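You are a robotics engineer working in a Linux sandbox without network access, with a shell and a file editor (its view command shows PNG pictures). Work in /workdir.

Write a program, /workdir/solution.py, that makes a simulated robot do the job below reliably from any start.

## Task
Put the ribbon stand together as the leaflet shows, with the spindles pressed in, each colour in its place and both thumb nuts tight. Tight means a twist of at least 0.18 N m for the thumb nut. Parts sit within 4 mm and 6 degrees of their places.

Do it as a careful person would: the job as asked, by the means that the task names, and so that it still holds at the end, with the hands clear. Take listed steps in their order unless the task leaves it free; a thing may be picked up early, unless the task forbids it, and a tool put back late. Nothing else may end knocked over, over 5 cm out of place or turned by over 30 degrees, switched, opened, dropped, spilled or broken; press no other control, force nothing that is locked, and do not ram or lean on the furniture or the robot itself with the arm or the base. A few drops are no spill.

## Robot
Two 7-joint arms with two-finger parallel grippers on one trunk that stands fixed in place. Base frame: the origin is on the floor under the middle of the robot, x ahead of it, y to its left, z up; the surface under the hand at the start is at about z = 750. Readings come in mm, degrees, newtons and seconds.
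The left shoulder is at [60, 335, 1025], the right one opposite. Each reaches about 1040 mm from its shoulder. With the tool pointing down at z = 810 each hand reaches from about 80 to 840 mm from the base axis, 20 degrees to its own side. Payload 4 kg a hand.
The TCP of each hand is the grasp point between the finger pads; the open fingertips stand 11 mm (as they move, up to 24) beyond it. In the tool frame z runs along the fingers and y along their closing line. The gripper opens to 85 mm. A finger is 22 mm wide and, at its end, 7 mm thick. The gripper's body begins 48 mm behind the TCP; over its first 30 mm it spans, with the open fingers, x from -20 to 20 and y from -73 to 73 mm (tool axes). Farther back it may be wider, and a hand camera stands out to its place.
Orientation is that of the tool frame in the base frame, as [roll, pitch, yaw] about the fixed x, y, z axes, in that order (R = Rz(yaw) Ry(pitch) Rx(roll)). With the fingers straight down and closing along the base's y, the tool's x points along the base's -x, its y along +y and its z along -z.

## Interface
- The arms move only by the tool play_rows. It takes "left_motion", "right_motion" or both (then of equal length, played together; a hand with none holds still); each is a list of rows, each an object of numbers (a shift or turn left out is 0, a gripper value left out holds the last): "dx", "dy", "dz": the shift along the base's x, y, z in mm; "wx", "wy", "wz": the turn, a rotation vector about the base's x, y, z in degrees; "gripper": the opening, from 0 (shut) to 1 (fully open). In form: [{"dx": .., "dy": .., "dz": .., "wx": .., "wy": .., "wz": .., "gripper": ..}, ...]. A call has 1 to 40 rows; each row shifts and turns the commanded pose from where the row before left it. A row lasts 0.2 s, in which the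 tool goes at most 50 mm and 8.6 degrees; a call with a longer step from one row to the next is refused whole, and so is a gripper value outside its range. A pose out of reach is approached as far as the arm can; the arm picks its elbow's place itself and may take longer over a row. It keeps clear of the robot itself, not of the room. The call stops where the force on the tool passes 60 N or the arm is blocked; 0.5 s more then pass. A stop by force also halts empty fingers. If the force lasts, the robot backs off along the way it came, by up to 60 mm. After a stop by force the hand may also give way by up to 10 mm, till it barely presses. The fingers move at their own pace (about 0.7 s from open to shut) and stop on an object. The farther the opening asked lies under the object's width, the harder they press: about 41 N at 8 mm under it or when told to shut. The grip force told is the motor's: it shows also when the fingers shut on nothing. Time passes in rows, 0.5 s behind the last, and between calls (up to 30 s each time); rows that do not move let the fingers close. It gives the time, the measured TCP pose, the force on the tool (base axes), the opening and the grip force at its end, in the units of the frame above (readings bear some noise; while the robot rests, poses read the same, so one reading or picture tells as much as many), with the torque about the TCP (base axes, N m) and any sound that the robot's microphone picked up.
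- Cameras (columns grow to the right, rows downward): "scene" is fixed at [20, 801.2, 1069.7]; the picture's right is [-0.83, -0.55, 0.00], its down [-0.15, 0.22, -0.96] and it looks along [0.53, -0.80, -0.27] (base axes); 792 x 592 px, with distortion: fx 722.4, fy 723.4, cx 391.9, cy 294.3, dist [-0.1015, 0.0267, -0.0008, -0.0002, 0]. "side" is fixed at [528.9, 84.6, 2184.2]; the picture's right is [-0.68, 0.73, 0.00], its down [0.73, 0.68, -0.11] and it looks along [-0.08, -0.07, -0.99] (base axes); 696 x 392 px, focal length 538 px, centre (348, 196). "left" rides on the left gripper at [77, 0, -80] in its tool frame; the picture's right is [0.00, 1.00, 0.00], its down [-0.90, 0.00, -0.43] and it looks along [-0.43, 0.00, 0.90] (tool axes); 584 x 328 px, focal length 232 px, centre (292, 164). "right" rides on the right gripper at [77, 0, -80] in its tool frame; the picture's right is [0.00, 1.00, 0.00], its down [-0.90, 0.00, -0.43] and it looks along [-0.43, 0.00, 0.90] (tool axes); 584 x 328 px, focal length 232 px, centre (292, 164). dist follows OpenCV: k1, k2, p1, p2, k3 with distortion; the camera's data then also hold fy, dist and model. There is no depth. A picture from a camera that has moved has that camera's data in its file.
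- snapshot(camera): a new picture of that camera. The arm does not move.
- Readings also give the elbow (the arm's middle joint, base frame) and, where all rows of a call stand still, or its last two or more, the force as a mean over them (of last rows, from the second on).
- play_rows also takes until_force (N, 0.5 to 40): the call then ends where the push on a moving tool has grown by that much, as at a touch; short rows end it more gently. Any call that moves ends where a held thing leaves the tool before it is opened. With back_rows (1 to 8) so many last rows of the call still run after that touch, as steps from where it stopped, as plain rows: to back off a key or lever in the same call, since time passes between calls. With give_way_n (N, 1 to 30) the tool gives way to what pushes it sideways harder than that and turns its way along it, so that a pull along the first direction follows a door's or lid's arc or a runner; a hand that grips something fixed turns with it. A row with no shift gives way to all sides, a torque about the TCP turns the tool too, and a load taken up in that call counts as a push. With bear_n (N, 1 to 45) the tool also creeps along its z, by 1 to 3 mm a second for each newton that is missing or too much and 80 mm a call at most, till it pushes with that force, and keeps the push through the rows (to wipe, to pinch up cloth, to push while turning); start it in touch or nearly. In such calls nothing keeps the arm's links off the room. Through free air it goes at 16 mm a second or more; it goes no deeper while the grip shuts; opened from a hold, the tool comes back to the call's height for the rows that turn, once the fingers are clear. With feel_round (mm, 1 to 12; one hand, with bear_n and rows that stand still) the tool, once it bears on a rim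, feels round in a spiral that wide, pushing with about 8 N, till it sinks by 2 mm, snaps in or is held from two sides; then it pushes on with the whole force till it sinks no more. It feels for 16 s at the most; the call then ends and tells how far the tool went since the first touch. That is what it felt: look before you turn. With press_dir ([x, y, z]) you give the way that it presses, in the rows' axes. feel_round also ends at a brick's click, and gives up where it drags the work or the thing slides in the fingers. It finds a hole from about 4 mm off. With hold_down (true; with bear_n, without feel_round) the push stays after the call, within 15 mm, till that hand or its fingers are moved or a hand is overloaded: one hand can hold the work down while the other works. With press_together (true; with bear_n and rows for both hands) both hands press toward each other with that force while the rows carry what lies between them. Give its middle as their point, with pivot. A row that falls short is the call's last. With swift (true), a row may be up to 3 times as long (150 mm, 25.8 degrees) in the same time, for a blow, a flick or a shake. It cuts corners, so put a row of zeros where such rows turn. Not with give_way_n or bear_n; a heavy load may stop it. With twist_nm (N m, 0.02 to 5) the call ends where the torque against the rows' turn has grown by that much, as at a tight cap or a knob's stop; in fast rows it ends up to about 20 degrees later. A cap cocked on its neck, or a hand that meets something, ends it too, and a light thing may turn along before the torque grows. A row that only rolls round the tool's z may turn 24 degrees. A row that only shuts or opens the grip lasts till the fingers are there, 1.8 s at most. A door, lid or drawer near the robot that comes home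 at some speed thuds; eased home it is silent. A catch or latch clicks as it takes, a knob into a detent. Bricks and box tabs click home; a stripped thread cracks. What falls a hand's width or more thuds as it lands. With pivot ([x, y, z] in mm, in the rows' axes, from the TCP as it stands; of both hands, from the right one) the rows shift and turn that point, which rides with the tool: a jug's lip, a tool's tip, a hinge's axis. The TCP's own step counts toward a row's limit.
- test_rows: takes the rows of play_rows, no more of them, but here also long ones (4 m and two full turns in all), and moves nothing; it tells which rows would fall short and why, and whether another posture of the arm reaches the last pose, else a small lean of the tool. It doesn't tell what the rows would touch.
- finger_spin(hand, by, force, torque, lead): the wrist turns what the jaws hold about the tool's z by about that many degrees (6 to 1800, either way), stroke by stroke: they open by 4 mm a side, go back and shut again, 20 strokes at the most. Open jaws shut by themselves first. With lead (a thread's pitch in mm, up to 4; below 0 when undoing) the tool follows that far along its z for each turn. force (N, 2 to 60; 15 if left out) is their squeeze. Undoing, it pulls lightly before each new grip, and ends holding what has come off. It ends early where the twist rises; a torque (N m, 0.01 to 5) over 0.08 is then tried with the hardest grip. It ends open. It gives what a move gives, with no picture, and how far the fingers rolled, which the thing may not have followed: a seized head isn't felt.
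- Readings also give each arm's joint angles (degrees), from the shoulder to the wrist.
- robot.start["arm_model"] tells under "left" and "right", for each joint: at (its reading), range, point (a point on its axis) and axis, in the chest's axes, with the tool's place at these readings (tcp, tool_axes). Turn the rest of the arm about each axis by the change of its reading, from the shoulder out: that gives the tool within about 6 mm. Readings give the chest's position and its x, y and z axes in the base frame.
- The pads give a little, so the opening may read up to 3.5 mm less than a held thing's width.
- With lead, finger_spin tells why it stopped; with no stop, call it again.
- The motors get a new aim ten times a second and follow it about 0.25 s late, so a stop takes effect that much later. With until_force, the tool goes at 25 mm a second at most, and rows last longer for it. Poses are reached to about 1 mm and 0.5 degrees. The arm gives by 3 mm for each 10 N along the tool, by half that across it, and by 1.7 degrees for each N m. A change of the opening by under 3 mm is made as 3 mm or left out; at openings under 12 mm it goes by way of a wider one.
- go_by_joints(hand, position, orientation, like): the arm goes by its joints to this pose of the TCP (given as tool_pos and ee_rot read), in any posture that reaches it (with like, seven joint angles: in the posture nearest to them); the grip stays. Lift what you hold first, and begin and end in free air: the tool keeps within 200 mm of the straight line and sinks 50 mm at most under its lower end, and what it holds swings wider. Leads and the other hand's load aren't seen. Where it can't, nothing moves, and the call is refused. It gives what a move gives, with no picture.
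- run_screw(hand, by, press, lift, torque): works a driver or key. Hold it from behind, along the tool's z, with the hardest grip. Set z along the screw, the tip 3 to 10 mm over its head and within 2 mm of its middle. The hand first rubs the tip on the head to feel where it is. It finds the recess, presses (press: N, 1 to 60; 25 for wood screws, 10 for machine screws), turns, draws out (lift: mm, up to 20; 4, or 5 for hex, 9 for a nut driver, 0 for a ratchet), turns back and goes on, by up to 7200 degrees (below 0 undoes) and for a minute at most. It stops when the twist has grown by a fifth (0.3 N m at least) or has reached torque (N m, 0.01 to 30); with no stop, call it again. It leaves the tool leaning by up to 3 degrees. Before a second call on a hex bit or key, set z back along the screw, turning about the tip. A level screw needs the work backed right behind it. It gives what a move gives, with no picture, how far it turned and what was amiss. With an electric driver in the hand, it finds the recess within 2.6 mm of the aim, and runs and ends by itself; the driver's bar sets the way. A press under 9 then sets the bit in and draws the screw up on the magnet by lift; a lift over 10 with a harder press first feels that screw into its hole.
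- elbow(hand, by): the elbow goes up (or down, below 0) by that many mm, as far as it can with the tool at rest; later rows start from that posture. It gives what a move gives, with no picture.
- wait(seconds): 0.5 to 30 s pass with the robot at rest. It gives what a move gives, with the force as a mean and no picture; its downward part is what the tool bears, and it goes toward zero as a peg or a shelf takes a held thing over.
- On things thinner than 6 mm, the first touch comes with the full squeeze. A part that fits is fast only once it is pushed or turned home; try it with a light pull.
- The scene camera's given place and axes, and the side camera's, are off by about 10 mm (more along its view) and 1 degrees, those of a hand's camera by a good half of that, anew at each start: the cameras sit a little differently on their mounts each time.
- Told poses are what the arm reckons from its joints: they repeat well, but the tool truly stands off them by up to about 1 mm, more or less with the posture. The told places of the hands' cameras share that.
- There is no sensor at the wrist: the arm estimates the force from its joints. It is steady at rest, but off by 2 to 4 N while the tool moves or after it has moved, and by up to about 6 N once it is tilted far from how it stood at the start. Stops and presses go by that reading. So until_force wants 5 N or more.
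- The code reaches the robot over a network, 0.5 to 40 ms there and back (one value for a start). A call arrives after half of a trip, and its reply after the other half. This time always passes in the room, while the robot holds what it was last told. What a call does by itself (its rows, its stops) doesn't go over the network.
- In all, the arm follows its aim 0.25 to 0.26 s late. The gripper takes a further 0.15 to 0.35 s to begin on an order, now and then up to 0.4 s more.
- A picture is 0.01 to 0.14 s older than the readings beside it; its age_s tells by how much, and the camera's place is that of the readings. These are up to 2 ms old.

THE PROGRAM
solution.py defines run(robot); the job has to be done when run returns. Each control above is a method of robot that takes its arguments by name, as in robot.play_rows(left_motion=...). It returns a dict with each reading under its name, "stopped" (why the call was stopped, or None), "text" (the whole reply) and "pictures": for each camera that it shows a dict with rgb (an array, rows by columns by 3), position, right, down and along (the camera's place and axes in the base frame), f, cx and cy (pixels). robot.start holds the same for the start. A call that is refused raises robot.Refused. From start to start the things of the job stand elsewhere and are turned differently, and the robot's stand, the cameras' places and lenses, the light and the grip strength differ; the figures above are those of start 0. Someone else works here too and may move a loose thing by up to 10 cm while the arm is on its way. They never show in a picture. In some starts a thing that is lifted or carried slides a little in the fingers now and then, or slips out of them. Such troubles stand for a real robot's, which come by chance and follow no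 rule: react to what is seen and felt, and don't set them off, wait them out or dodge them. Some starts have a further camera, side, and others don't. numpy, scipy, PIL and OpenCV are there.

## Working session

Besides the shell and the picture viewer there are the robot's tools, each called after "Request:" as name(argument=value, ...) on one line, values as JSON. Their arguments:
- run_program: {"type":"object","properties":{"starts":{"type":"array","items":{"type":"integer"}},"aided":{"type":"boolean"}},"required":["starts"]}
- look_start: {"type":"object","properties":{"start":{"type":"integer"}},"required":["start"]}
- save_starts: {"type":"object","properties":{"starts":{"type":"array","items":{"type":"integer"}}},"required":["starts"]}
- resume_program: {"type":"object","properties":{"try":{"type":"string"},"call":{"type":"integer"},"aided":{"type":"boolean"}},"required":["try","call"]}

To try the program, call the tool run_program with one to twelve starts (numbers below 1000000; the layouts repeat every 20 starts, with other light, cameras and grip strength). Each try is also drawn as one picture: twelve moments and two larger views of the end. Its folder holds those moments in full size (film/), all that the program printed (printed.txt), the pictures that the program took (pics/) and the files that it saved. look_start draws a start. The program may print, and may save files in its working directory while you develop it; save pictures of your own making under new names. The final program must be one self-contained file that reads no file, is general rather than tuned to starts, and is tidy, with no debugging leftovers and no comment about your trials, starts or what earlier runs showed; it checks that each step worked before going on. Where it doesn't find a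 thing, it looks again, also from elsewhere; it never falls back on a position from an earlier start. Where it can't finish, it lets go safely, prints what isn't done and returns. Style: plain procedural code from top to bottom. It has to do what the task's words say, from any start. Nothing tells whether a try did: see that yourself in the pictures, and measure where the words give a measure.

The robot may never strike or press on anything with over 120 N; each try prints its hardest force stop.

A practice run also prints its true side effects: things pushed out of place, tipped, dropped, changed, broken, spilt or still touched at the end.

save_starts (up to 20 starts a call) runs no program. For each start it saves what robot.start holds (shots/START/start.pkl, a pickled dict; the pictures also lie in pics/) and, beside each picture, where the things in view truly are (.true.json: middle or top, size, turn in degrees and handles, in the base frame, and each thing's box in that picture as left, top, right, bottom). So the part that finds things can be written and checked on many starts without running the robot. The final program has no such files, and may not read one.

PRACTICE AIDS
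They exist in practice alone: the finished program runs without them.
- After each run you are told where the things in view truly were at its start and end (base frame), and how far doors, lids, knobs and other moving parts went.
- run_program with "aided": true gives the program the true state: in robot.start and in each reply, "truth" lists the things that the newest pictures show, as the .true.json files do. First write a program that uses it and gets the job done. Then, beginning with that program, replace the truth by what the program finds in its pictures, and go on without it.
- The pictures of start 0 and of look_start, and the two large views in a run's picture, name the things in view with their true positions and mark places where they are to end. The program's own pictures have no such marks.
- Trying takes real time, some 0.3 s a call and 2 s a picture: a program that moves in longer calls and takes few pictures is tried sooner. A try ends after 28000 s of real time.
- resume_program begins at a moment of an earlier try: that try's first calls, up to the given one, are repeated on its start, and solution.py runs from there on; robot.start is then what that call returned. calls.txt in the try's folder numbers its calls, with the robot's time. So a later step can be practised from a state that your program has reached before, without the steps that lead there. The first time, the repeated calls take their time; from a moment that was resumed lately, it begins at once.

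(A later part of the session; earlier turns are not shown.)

```bash
cd /workdir && cat src/f_job.py
```

```text
# ---------------------------------------------------------------- the job

def list_parts():
    """Enters the stand and, in the leaflet's order, each part with its seat on the stand."""
    seats = [(f'spindle {i + 1}', 'spindle', (SPINDLE_X, y, SPINDLE_FOOT)) for i, y in enumerate(SPINDLE_YS)]
    for level, (stack, y) in itertools.product(range(4), zip(STACKS, SPINDLE_YS)):
        below = sum(SPOOL_HEIGHTS[colour] for colour in stack[:level])
        seats += [(colour, colour, (SPINDLE_X, y, COLLAR_TOP + below)) for colour in stack[level:level + 1]]
    seats += [('guide', 'guide', (GUIDE_X, 0, BASE_TOP)), ('bar', 'bar', (SPINDLE_X, 0, POST_TOP))]
    seats += [(f'nut {i + 1}', 'nut', (SPINDLE_X, y, STUD_TOP - 4)) for i, y in enumerate(POST_YS)]
    things.clear()
    things['stand'] = dict(name='stand', kind='stand', state='lost')
    for name, kind, seat in seats:
        things[name] = dict(name=name, kind=kind, seat=np.array(seat, float), state='lost', failures=[], turned=0,
                            fast=kind not in ('spindle', 'nut'))
    return list(things.values())[1:]


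def take_readings(robot):
    """Notes where the hands and their cameras are at the start."""
    state.update(robot=robot, reading=robot.start, working=None)
    for hand in HANDS:
        arm = robot.start['arm_model'][hand]
        state['aim'][hand] = np.array([0, 0, 0, math.copysign(180, arm['at'][6] * arm['axis'][6][2]), 0, 0])
        pose = state['aim'][hand] = measured(hand)
        picture, tool = robot.start['pictures'][hand], tool_axes(pose)
        axes = Rotation.from_matrix(np.array([picture['right'], picture['down'], picture['along']]).T).as_matrix()
        state['mount'][hand] = (picture['position'] - pose[:3]) @ tool, tool.T @ axes


def survey():
    """Looks over the table, calibrates both hand cameras on the spools, and finds the stand and the parts."""
    views, spools, regions = {}, {}, {}
    for hand, y in zip(HANDS, (320, -200)):
        plain_posture(hand, np.array([540, y, 1020, 0, 25, 0.]))
        views[hand] = [look(hand)]
        find_spools(views[hand], WORKSPACE, spools)
    places = np.array([spool['at'] for spool in spools.values()]).reshape(-1, 3)
    for hand, side in zip(HANDS, (1, -1)):
        own = places[side * (places[:, 1] - places[:, 1].mean()) > 0] if len(places) > 5 else []
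        if not len(own):
            return False
        middle, state['working'] = np.median(own, 0), None
        views[hand] += look_round(hand, middle + [20, 0, 20], [(-65, 25), (0, 0), (65, 25)], 930)
        if calibrate(hand, views[hand]) > .6:
            views[hand] = look_round(hand, middle + [20, 0, 20], [(75, 10), (30, 25), (-30, 0), (-75, 20)], 930)
            if calibrate(hand, views[hand]) > 1:
                return False
        views[hand] += look_round(hand, middle + [120, 0, 40], [(40, 30), (-40, 30)], 945)
        regions[hand] = (middle[0] - 120, middle[0] + 220, middle[1] - 190, middle[1] + 190)
    park('left')
    state['survey'], spools = views['left'] + views['right'], {}
    for name in ('stand', 'bar'):
        spot(things[name], state['survey'], WORKSPACE)
    for hand in HANDS:
        find_spools(views[hand], regions[hand], spools)
    for colour, found in spools.items():
        note(things[colour], found)
    for kind in ('guide', 'spindle', 'nut'):
        found = [thing for hand in HANDS for thing in find(kind, views[hand], regions[hand])]
        found.sort(key=lambda thing: -thing['quality'])
        for thing in (thing for thing in things.values() if thing['kind'] == kind):
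            if found:
                note(thing, found[0])
                found = [other for other in found if np.linalg.norm(other['at'] - thing['at']) > 22]
    for thing in things.values():
        if thing['state'] == 'lost':
            search(thing)
    state['cups'] = [dict(thing, kind='cup', name='cup') for thing in known_things() if thing['kind'] == 'spindle']
    return things['stand']['state'] != 'lost'


def nearer_hand(point):
    return min(HANDS, key=lambda hand: np.linalg.norm(point - SHOULDERS[hand]))


def is_clear(finds):
    best = max(finds, key=weight, default=None)
    return bool(best) and best['quality'] > .5 and best['seen'] > 120


def search(thing):
    """Looks for a thing from four sides: about where it was last, then all over the table till a find is clear.

    Returns whether it is found."""
    kind, finds, others = thing['kind'], [], [other['at'] for other in known_things()]
    x, y, _ = np.median(others, 0) if others else (500, 50, 0)
    places = [middle_of(thing)] if 'at' in thing else []
    places += [np.array([x + dx, y + dy, TRAY]) for dx in (60, -90) for dy in (300, -280, 0)]
    thing['searches'] = thing.get('searches', 0) + 1
    spread = (45, 25, 60)[(thing['searches'] - 1) % 3]
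    for place in places:
        hand, place, views = nearer_hand(place), np.r_[place[:2], TRAY + 10], []
        for turn, side in ((-spread, -90), (-spread, 90), (spread, 90), (spread, -90)):
            yaw = azimuth(hand, place) + turn
            views += look_round(hand, place + side * about_z(yaw)[:, 1], [(yaw, 15)], 950)
        region = around(place, 280 if is_long(thing) else 170)
        finds += find_again(thing, views) + find(kind, views, region)
        if not is_clear(finds) and 'at' in thing:
            finds += find_fallen(kind, views, region)
        if is_clear(finds):
            break
    if finds:
        note(thing, max(finds, key=weight))
    return bool(finds)


def take(thing, plan):
    """Picks a thing up, looking at it twice on the way down. Leaves it held, or else loose or lost."""
    hand, width, (yaw, lean) = plan['hand'], GRIPS[thing['kind']][0], plan['take'][3:5]
    middle, top, guard = middle_of(thing), bottom_and_top(thing)[1], {} if is_upright(thing) else {'until_force': 12}
    if not travel(hand, viewpoint(hand, middle, CLEAR + 35, yaw, np.clip(lean, 0, 34)), width=width + plan['room'] + 20):
        thing['failures'].append((hand, plan['take']))
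        return
    views = []
    for near in (False, True):
        views = [look(hand)] + views * (not is_upright(thing))
        if not spot(thing, views, around(middle, 260 if is_long(thing) else 160)):
            thing['failures'].append((hand, plan['take']))
            return
        pose = raised(grip_pose(thing, plan['offset'], square_yaw(thing, yaw), plan['lean']), plan['rise'])
        if np.abs(pose - plan['take']).max() > 6:
            return
        if near:
            move(hand, [at_least(pose, top + 36)], width=width + plan['room'])
            move(hand, [pose], step=5, until_force=8)
        else:
            move(hand, [at_least(pose, CLEAR + 30)], step=22, width=width + plan['room'])
            move(hand, [at_least(pose, top + 42)], step=22, **guard)
    short = measured(hand)[2] - pose[2]
    if 1.5 < short < 5:
        move(hand, [raised(state['aim'][hand], 1)])
    if short < min(5, overlap(thing, pose[4]) - plan['rise'] - 1.5) and np.abs(measured(hand) - pose)[[0, 1, 3]].max() < 3:
        set_fingers(hand, 0)
        if holds(hand, thing):
            tool = tool_axes(measured(hand))
            centred = ((thing['at'] - measured(hand)[:3]) @ tool) * [1, 0, 1]
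            pinched = thing['axes'] @ (tool[:, 1] @ thing['axes'] * [1, not is_long(thing), 0])
            squared = Rotation.align_vectors([tool[:, 1]], [pinched])[0].as_matrix() @ thing['axes']
            thing.update(state='held', hand=hand, grip=(centred, tool.T @ squared), origin=(dict(thing), pose), shifted=False)
            move(hand, [raised(pose, 22)], step=8)
            return
        set_fingers(hand, width + plan['room'])
    thing['failures'].append((hand, plan['take']))
    move(hand, [at_least(state['aim'][hand], CLEAR + 30)], step=20)


def pose_at(goal, near):
    """The pose, turned like the given one, in which the held thing is where the goal puts it."""
    (offset, axes), tool = goal['grip'], tool_axes(near)
    tool = Rotation.align_vectors([goal['axes'][:, 2]], [tool @ axes[:, 2]])[0].as_matrix() @ tool
    if is_long(goal):
        tool = about_z(wrapped(2 * (heading(goal['axes'][:, 0]) - heading(tool @ axes[:, 0]))) / 2) @ tool
    return pose_of(goal['at'] - tool @ offset, tool, near[3])


def set_down(thing, goal, near):
    """Lays the held thing down at a goal on the table. Leaves it loose, or else still held or lost."""
    hand, pose = thing['hand'], pose_at(dict(goal, grip=thing['grip']), near)
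    if abs(pose[4] - near[4]) > 20:  # It has swung too far for the hand to make up for it.
        pose = near
    if travel(hand, raised(pose, 110)) and thing['state'] == 'held':
        laid = lower(hand, raised(pose, 40), 12) < 3 and lower(hand, pose, 7) < 10
        set_fingers(hand, GRIPS[thing['kind']][0] + WIDE_ROOM)
        thing.update(at=goal['at'], axes=goal['axes'], state='loose' if laid else 'lost')
        move(hand, [at_least(state['aim'][hand], CLEAR + 30)], step=20)


def toward_hand(guide, pose):
    """A shift of 1 mm along the seated guide, from its middle toward a hand in this pose."""
    along = things['stand']['axes'][:, 1]
    return np.r_[along * np.sign(along @ (pose[:3] - seated(guide)['at'])), 0, 0, 0]


def line_up(thing, plan, height):
    """Measures the held thing against the stand in one picture and brings it over its seat, its foot at this height.

    The guide is kept 4 mm short of the nearer channel's end. Returns the pose that seats it so, or None on a mishap."""
    hand = plan['hand']
    if thing['state'] != 'held':
        return None
    view = look(hand)
    if thing['kind'] != 'guide' or thing['shifted']:
        spot_in_hand(thing, view)
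    if not spot_stand([view]) and plan['lean'] < STEEP_LEAN:
        return None
    pose = pose_at(seated(thing), plan['leave'])
    if thing['kind'] == 'guide':
        pose -= 4 * toward_hand(thing, pose)
    above = raised(pose, height - thing['seat'][2])
    if np.abs(above - state['aim'][hand])[[0, 1, 3]].max() > 15:
        return None
    move(hand, [at_least(above, state['aim'][hand][2]), at_least(above, min(above[2] + 25, state['aim'][hand][2]))], step=20)
    short = lower(hand, above, 9) if thing['state'] == 'held' else 0
    if short > 3 and is_long(thing):
        thing['shifted'] = True
    elif short > 3:  # It touches too early, so it has slid down in the fingers.
        slide = short + height - ENTRIES[thing['kind']]
        thing.update(grip=(thing['grip'][0] - slide * tool_axes(above)[2], thing['grip'][1]), shifted=True)
    return pose if thing['state'] == 'held' and np.abs(measured(hand) - above).max() < 3 else None


def lower(hand, pose, force):
    """Goes down to a pose, or till something stays in the way. Returns how far above the pose the hand ends."""
    for _ in range(3):
        before = measured(hand)[2]
        arrived = move(hand, [pose], step=5, until_force=force)
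        stopped_at = measured(hand)[2]
        if arrived or abs(stopped_at - before) < 1.5 or stopped_at - pose[2] < 2:
            break
        move(hand, [raised(state['aim'][hand], 3)])
        move(hand, [at_least(pose, stopped_at - 4)], step=2, until_force=force)
        if measured(hand)[2] > stopped_at - 1.5:
            break
    return measured(hand)[2] - pose[2]


def press(hand):
    """Presses down ever harder till something snaps home. Returns whether it did."""
    snaps, height = state['snaps'], measured(hand)[2]
    for force in (26, 32, 38, 44):
        if state['snaps'] == snaps and measured(hand)[2] > height - 12:
            bear(hand, force)
    return state['snaps'] > snaps


def insert(thing, plan, pose):
    """Lowers the held thing into its seat, feeling for the hole if it lands beside it. Returns whether it is in."""
    hand, kind, snaps = plan['hand'], thing['kind'], state['snaps']
    depth = ENTRIES[kind] - thing['seat'][2]
    goal = raised(pose, 5.5 if kind == 'guide' else plan['drop'] or -.5)
    entered = pose[2] + depth - min(10, max(2.2, depth * .35))
    lower(hand, goal, 7)
    if measured(hand)[2] > entered and thing['state'] == 'held':
        bear(hand, 20 if kind == 'spindle' else 9, feel_round=3 + (kind == 'spindle') + 3 * (plan['lean'] > STEEP_LEAN))
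        if kind != 'spindle' and goal[2] + 2 < measured(hand)[2] < entered:
            lower(hand, np.r_[state['aim'][hand][:2], goal[2], state['aim'][hand][3:]], 7)
    if kind == 'bar':
        entered = pose[2] + 5
        if measured(hand)[2] > entered and thing['state'] == 'held':  # One end is on its stud, the other has to find its own.
            bear(hand, 7, turns=[.3] * 6 + [-.3] * 12 + [.3] * 6)
    is_in = measured(hand)[2] <= entered
    if kind == 'spindle' and thing['state'] == 'held' and (is_in or thing['shifted']):
        thing['fast'] = state['snaps'] > snaps or press(hand)
        is_in = thing['fast'] or not thing['shifted']
    if thing['state'] != 'held' or not is_in:
        thing['shifted'] = True
        return False
    if kind == 'guide':  # With the nearer end against its channel's end, the other one is over its own channel.
        move(hand, [at_least(state['aim'][hand], goal[2]) + 10 * toward_hand(thing, pose)], step=2, trim=0, until_force=9)
    return True


def coax_guide(guide, hand):
    """Pinches the guide twice more, turned a little each way about its nearer end, so that the other end drops in too."""
    pose = state['aim'][hand]
    end = guide['at'] + toward_hand(guide, pose)[:3] * CHANNEL_YS[0]
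    for turn in (.8, -.8):
        move(hand, [np.r_[end + about_z(turn) @ (pose[:3] - end), pose[3:] + [turn, 0, 0]]], trim=0)
        set_fingers(hand, 0)
        set_fingers(hand, GRIPS['guide'][0] + NARROW_ROOM)


def place(thing, plan):
    """Carries the held thing to its seat and lets go of it there. Leaves it placed, or else still held or lost."""
    hand, entry, lean = plan['hand'], ENTRIES[thing['kind']], pose_at(seated(thing), plan['leave'])[4]
    if abs(lean - plan['lean']) > 15:
        plan['lean'] = lean
    options = seat_options(hand, thing, plan['offset'], plan['lean'])
    if not options:
        set_down(thing, *thing['origin'])
        return
    _, plan['leave'], plan['drop'] = min(options, key=lambda option: option[0] + abs(option[1][3] - plan['leave'][3]) / 150)
    pose = None
    if plan['lean'] > STEEP_LEAN:  # Over the seat, the camera will look past most of the stand.
        spot_stand(look_round(hand, things['stand']['at'] + 20 * UP, [(plan['leave'][3], 15)], 990, width=None))
    if thing['state'] == 'held' and travel(hand, raised(pose_at(seated(thing), plan['leave']), CLEAR - TABLE - thing['seat'][2])):
        for height in (entry + 12, entry + 4)[thing['kind'] in SPOOL_HEIGHTS:]:
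            pose = line_up(thing, plan, height)
            if pose is None:
                break
    if pose is not None and insert(thing, plan, pose):
        set_fingers(hand, GRIPS[thing['kind']][0] + NARROW_ROOM)
        thing.update(seated(thing), state='placed')
        if thing['kind'] == 'guide':
            coax_guide(thing, hand)
    else:
        thing['failures'].append((hand, plan['leave']))
    move(hand, [at_least(state['aim'][hand], CLEAR + 30)], step=20)


def perches(guide):
    """The ways in which the guide may rest with an end on top of its channel: tipped on a side wall, or slid over the end wall."""
    for end, (side, slide) in itertools.product((1, -1), [(1, 0), (-1, 0), (2, 0), (-2, 0)] + [(0, y) for y in range(4, 45, 8)]):
        turn = Rotation.from_rotvec([3.6 * end, -3.7 * side * (abs(side) == 1), -.9 * side * end], degrees=True).as_matrix()
        yield dict(guide, at=guide['at'] + guide['axes'] @ [1.7 * side, slide * end, 7], axes=guide['axes'] @ turn)


def fit_near_seat(thing, views):
    """A copy of the thing, moved from its seat onto the edges in the views. A long one may also have an end up."""
    trials = [seated(thing)]
    across, along, _ = trials[0]['axes'].T
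    lifts = [np.r_[along, 0, 0, 0] * 1.3, np.r_[UP, 0, 0, 0] * .8, np.r_[0, 0, 0, across] / 130]
    tips = [np.r_[across, 0, 0, 0], np.r_[0, 0, 0, UP] / 110, np.r_[0, 0, 0, along] / 40]
    if is_long(thing):
        fit(trials, views, lifts, 14)
    if thing['kind'] == 'guide':
        trials += perches(seated(thing))
        for trial in trials:
            fit([trial], views, flat_moves(trial), 4)
            fit([trial], views, lifts + tips, 0)
    for trial in trials:
        trial['quality'], trial['seen'] = fit([trial], views, flat_moves(trial), 1)
    return max(trials, key=weight)


def seen_seated(thing, hand):
    """Looks, from more sides if need be, whether a thing sits on its seat. Leaves it placed, or else loose or lost."""
    (yaw, lean), views, trial = state['aim'][hand][3:5], [], None
    for yaw in yaw + np.array([0, 45, 90]) * math.copysign(1, azimuth(hand, thing['at']) - yaw):
        thing.update(seated(thing), state='loose')
        point, side = thing['at'] + 20 * UP, about_z(yaw)[:, 1]
        if is_long(thing):  # Only a slanting view shows whether an end is up.
            point -= side * (side @ thing['axes'][:, 0]) * (1000 - thing['at'][2]) / 2
        view = look_round(hand, point, [(yaw, min(lean, 34))], CLEAR + 45)
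        views += view * spot_stand(view)
        thing.update(seated(thing), state='lost')
        trial = fit_near_seat(thing, views)
        enough = len(views) > 1 or thing['kind'] != 'guide'
        if enough and looks_right(trial, views, expected=True) and np.linalg.norm(trial['at'] - thing['at']) < 4:
            thing['state'] = 'placed'
            return True
    if looks_right(trial, views, expected=True):
        note(thing, trial)
    return False


def note_turn(nut, angle):
    """Notes that a nut was turned down its stud by this angle, as far as the bar lets it."""
    nut['turned'] += angle
    nut['seat'][2] = max(POST_TOP + 12, nut['seat'][2] - angle / 360)
    nut.update(seated(nut))


def felt_twists(nut, hand, stroke):
    """Makes a stroke step by step, and returns the torque against it about the nut's axis at each step."""
    twists = []
    for pose in stroke:
        move(hand, [pose], rest=0, trim=0)
        lever = (pose[:3] - nut['at']) / 1000
        twists.append((state['reading'][hand + '_torque'] + np.cross(lever, state['reading'][hand + '_ft_force']))[2])
    return twists


def turn_leaning(nut, hand, lean, first, last):
    """Screws a nut down with a leaning hand, stroke by stroke, till it twists back firmly. Returns whether it did."""
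    yaws = np.linspace(first, last, math.ceil((first - last) / 7.5) + 1)
    stroke = [grip_pose(nut, 0, yaw, lean) for yaw in yaws]
    free, twists = np.mean(felt_twists(nut, hand, stroke[1:])), []
    for _ in range(int(3800 / (first - last))):
        stroke = [grip_pose(nut, 0, yaw, lean) for yaw in yaws]
        move(hand, stroke[::-1], rest=0)
        set_fingers(hand, 0)
        if not holds(hand, nut):
            break
        if nut['turned'] > 1700:
            twists += felt_twists(nut, hand, stroke[1:])
        else:
            move(hand, stroke[1:], rest=0, trim=0)
        if not holds(hand, nut):
            break
        pull = (measured(hand) - stroke[-1]) * [1, 1, 0, 0, 0, 0]  # The nut pulls the hand toward its true axis.
        things['stand']['at'] = things['stand']['at'] + (pull - np.clip(pull, -1, 1))[:3] / 2
        set_fingers(hand, GRIPS['nut'][0] + 10)
        note_turn(nut, first - last)
        if nut['turned'] > 2500 and np.mean(twists[-36:]) - free > .17:
            return True
    return False


def spin_upright(nut, hand):
    """Screws a nut down with an upright hand till it has run down its stud and twists back. Returns whether it did."""
    for _ in range(5):
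        state['reading'] = state['robot'].finger_spin(hand=hand, by=900, torque=.25, lead=1, force=25)
        state['aim'][hand][3] = azimuth(hand, nut['at'])
        state['aim'][hand] = measured(hand)
        note_turn(nut, abs(state['reading']['fingers rolled']))
        if state['reading']['stopped']:
            break
    return 'twist' in str(state['reading']['stopped']) and nut['turned'] > 1700


def reach_for(thing, hand, yaw, lean):
    """Brings the open fingers round a thing that sits on the stand. Returns whether they got there."""
    travel(hand, at_least(raised(grip_pose(thing, 0, yaw, lean), 35), CLEAR + 28), width=GRIPS[thing['kind']][0] + WIDE_ROOM)
    if not spot_stand([look(hand)]):
        return False
    pose = grip_pose(thing, 0, yaw, lean)
    move(hand, [at_least(pose, bottom_and_top(thing)[1] + 28)])
    return lower(hand, pose, 8) < 3


def make_fast(thing):
    """Screws a nut that sits on its stud down tight, or presses a spindle home in its hole. Returns whether it is fast."""
    if thing['kind'] == 'nut':
        ways = choose_strokes(thing)
        if not ways:
            return False
        lean, hand, first, last = ways
        fast = reach_for(thing, hand, first if lean else (first + last) / 2, lean)
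        fast = fast and (turn_leaning(thing, hand, lean, first, last) if lean else spin_upright(thing, hand))
    else:
        ways = [(cost, hand, pose[3], lean) for hand, lean in itertools.product(HANDS, (0, 12, 24))
                for cost, pose, _ in seat_options(hand, thing, 0, lean)]
        if not ways:
            return False
        _, hand, yaw, lean = min(ways)
        fast = reach_for(thing, hand, yaw, lean)
        if fast:  # One that snapped home as it fell in makes no second sound, but bears the whole force.
            height = measured(hand)[2]
            set_fingers(hand, 0)
            fast = holds(hand, thing) and (press(hand) or measured(hand)[2] > height - 5)
    set_fingers(hand, GRIPS[thing['kind']][0] + WIDE_ROOM)
    move(hand, [at_least(state['aim'][hand], CLEAR + 40)], step=20)
    return fast


def move_aside(thing):
    """Lays a loose thing on a bare place of the table, if there is a way. Returns whether there was one."""
    plan = choose_detour(thing, ways_to_take(thing))
    if plan:
        take(thing, plan)
        if thing['state'] == 'held':
            set_down(thing, plan['goal'], plan['leave'])
    return bool(plan)


def make_room(thing):
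    """Deals with the nearest part that may be in the way of a thing: an alike one goes first, a spool is moved aside."""
    for other in sorted(known_things(), key=lambda other: np.linalg.norm((middle_of(other) - middle_of(thing))[:2])):
        if other is thing or other['state'] != 'loose' or np.linalg.norm((middle_of(other) - middle_of(thing))[:2]) > 140:
            continue
        if other['kind'] == thing['kind'] and ways_to_take(other):
            for key in ('at', 'axes', 'failures'):
                thing[key], other[key] = other[key], thing[key]
            return True
        if other['kind'] in SPOOL_HEIGHTS and move_aside(other):
            return True
    return False


def fit_part(thing):
    """Brings one part from wherever it is to its seat. Returns whether it is there."""
    plan = None
    for _ in range(16):
        if thing['state'] == 'lost':
            if not search(thing):
                return False
        elif thing['state'] == 'loose':
            plan = choose_grip(thing, ways_to_take(thing))
            if (not plan or plan['cost'] > FAIR_COST) and move_aside(thing):
                plan = None
            elif plan:
                take(thing, plan)
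            elif not make_room(thing):
                thing['state'] = 'lost'
        if thing['state'] == 'held' and plan:
            place(thing, plan)
        elif any(other['state'] == 'held' for other in things.values()):
            return False
        off_seat = np.linalg.norm((thing['at'] - seated(thing)['at'])[:2])
        may_sit = off_seat < dict(placed=15, lost=15, loose=5 * is_upright(thing), held=0)[thing['state']]
        if may_sit and seen_seated(thing, state['working']):
            return True
    return False


def let_go():
    """Sets down what is still held where it was taken, and draws the working hand back."""
    for thing in things.values():
        if thing['state'] == 'held':
            set_down(thing, *thing['origin'])
    if state['working']:
        park(state['working'])


def run(robot):
    parts = list_parts()
    take_readings(robot)
    try:
        for part in parts if survey() else []:
            if not fit_part(part):
                break
            part['fast'] = part['fast'] or make_fast(part) or make_fast(part)
    except robot.Refused as refusal:
        print('The robot refused a move:', refusal)
    let_go()
    undone = [part['name'] + (' (not fast)' if part['state'] == 'placed' else '') for part in parts
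              if part['state'] != 'placed' or not part['fast']]
    print('Not done: ' + ', '.join(undone) if undone else 'The ribbon stand is put together.')
```

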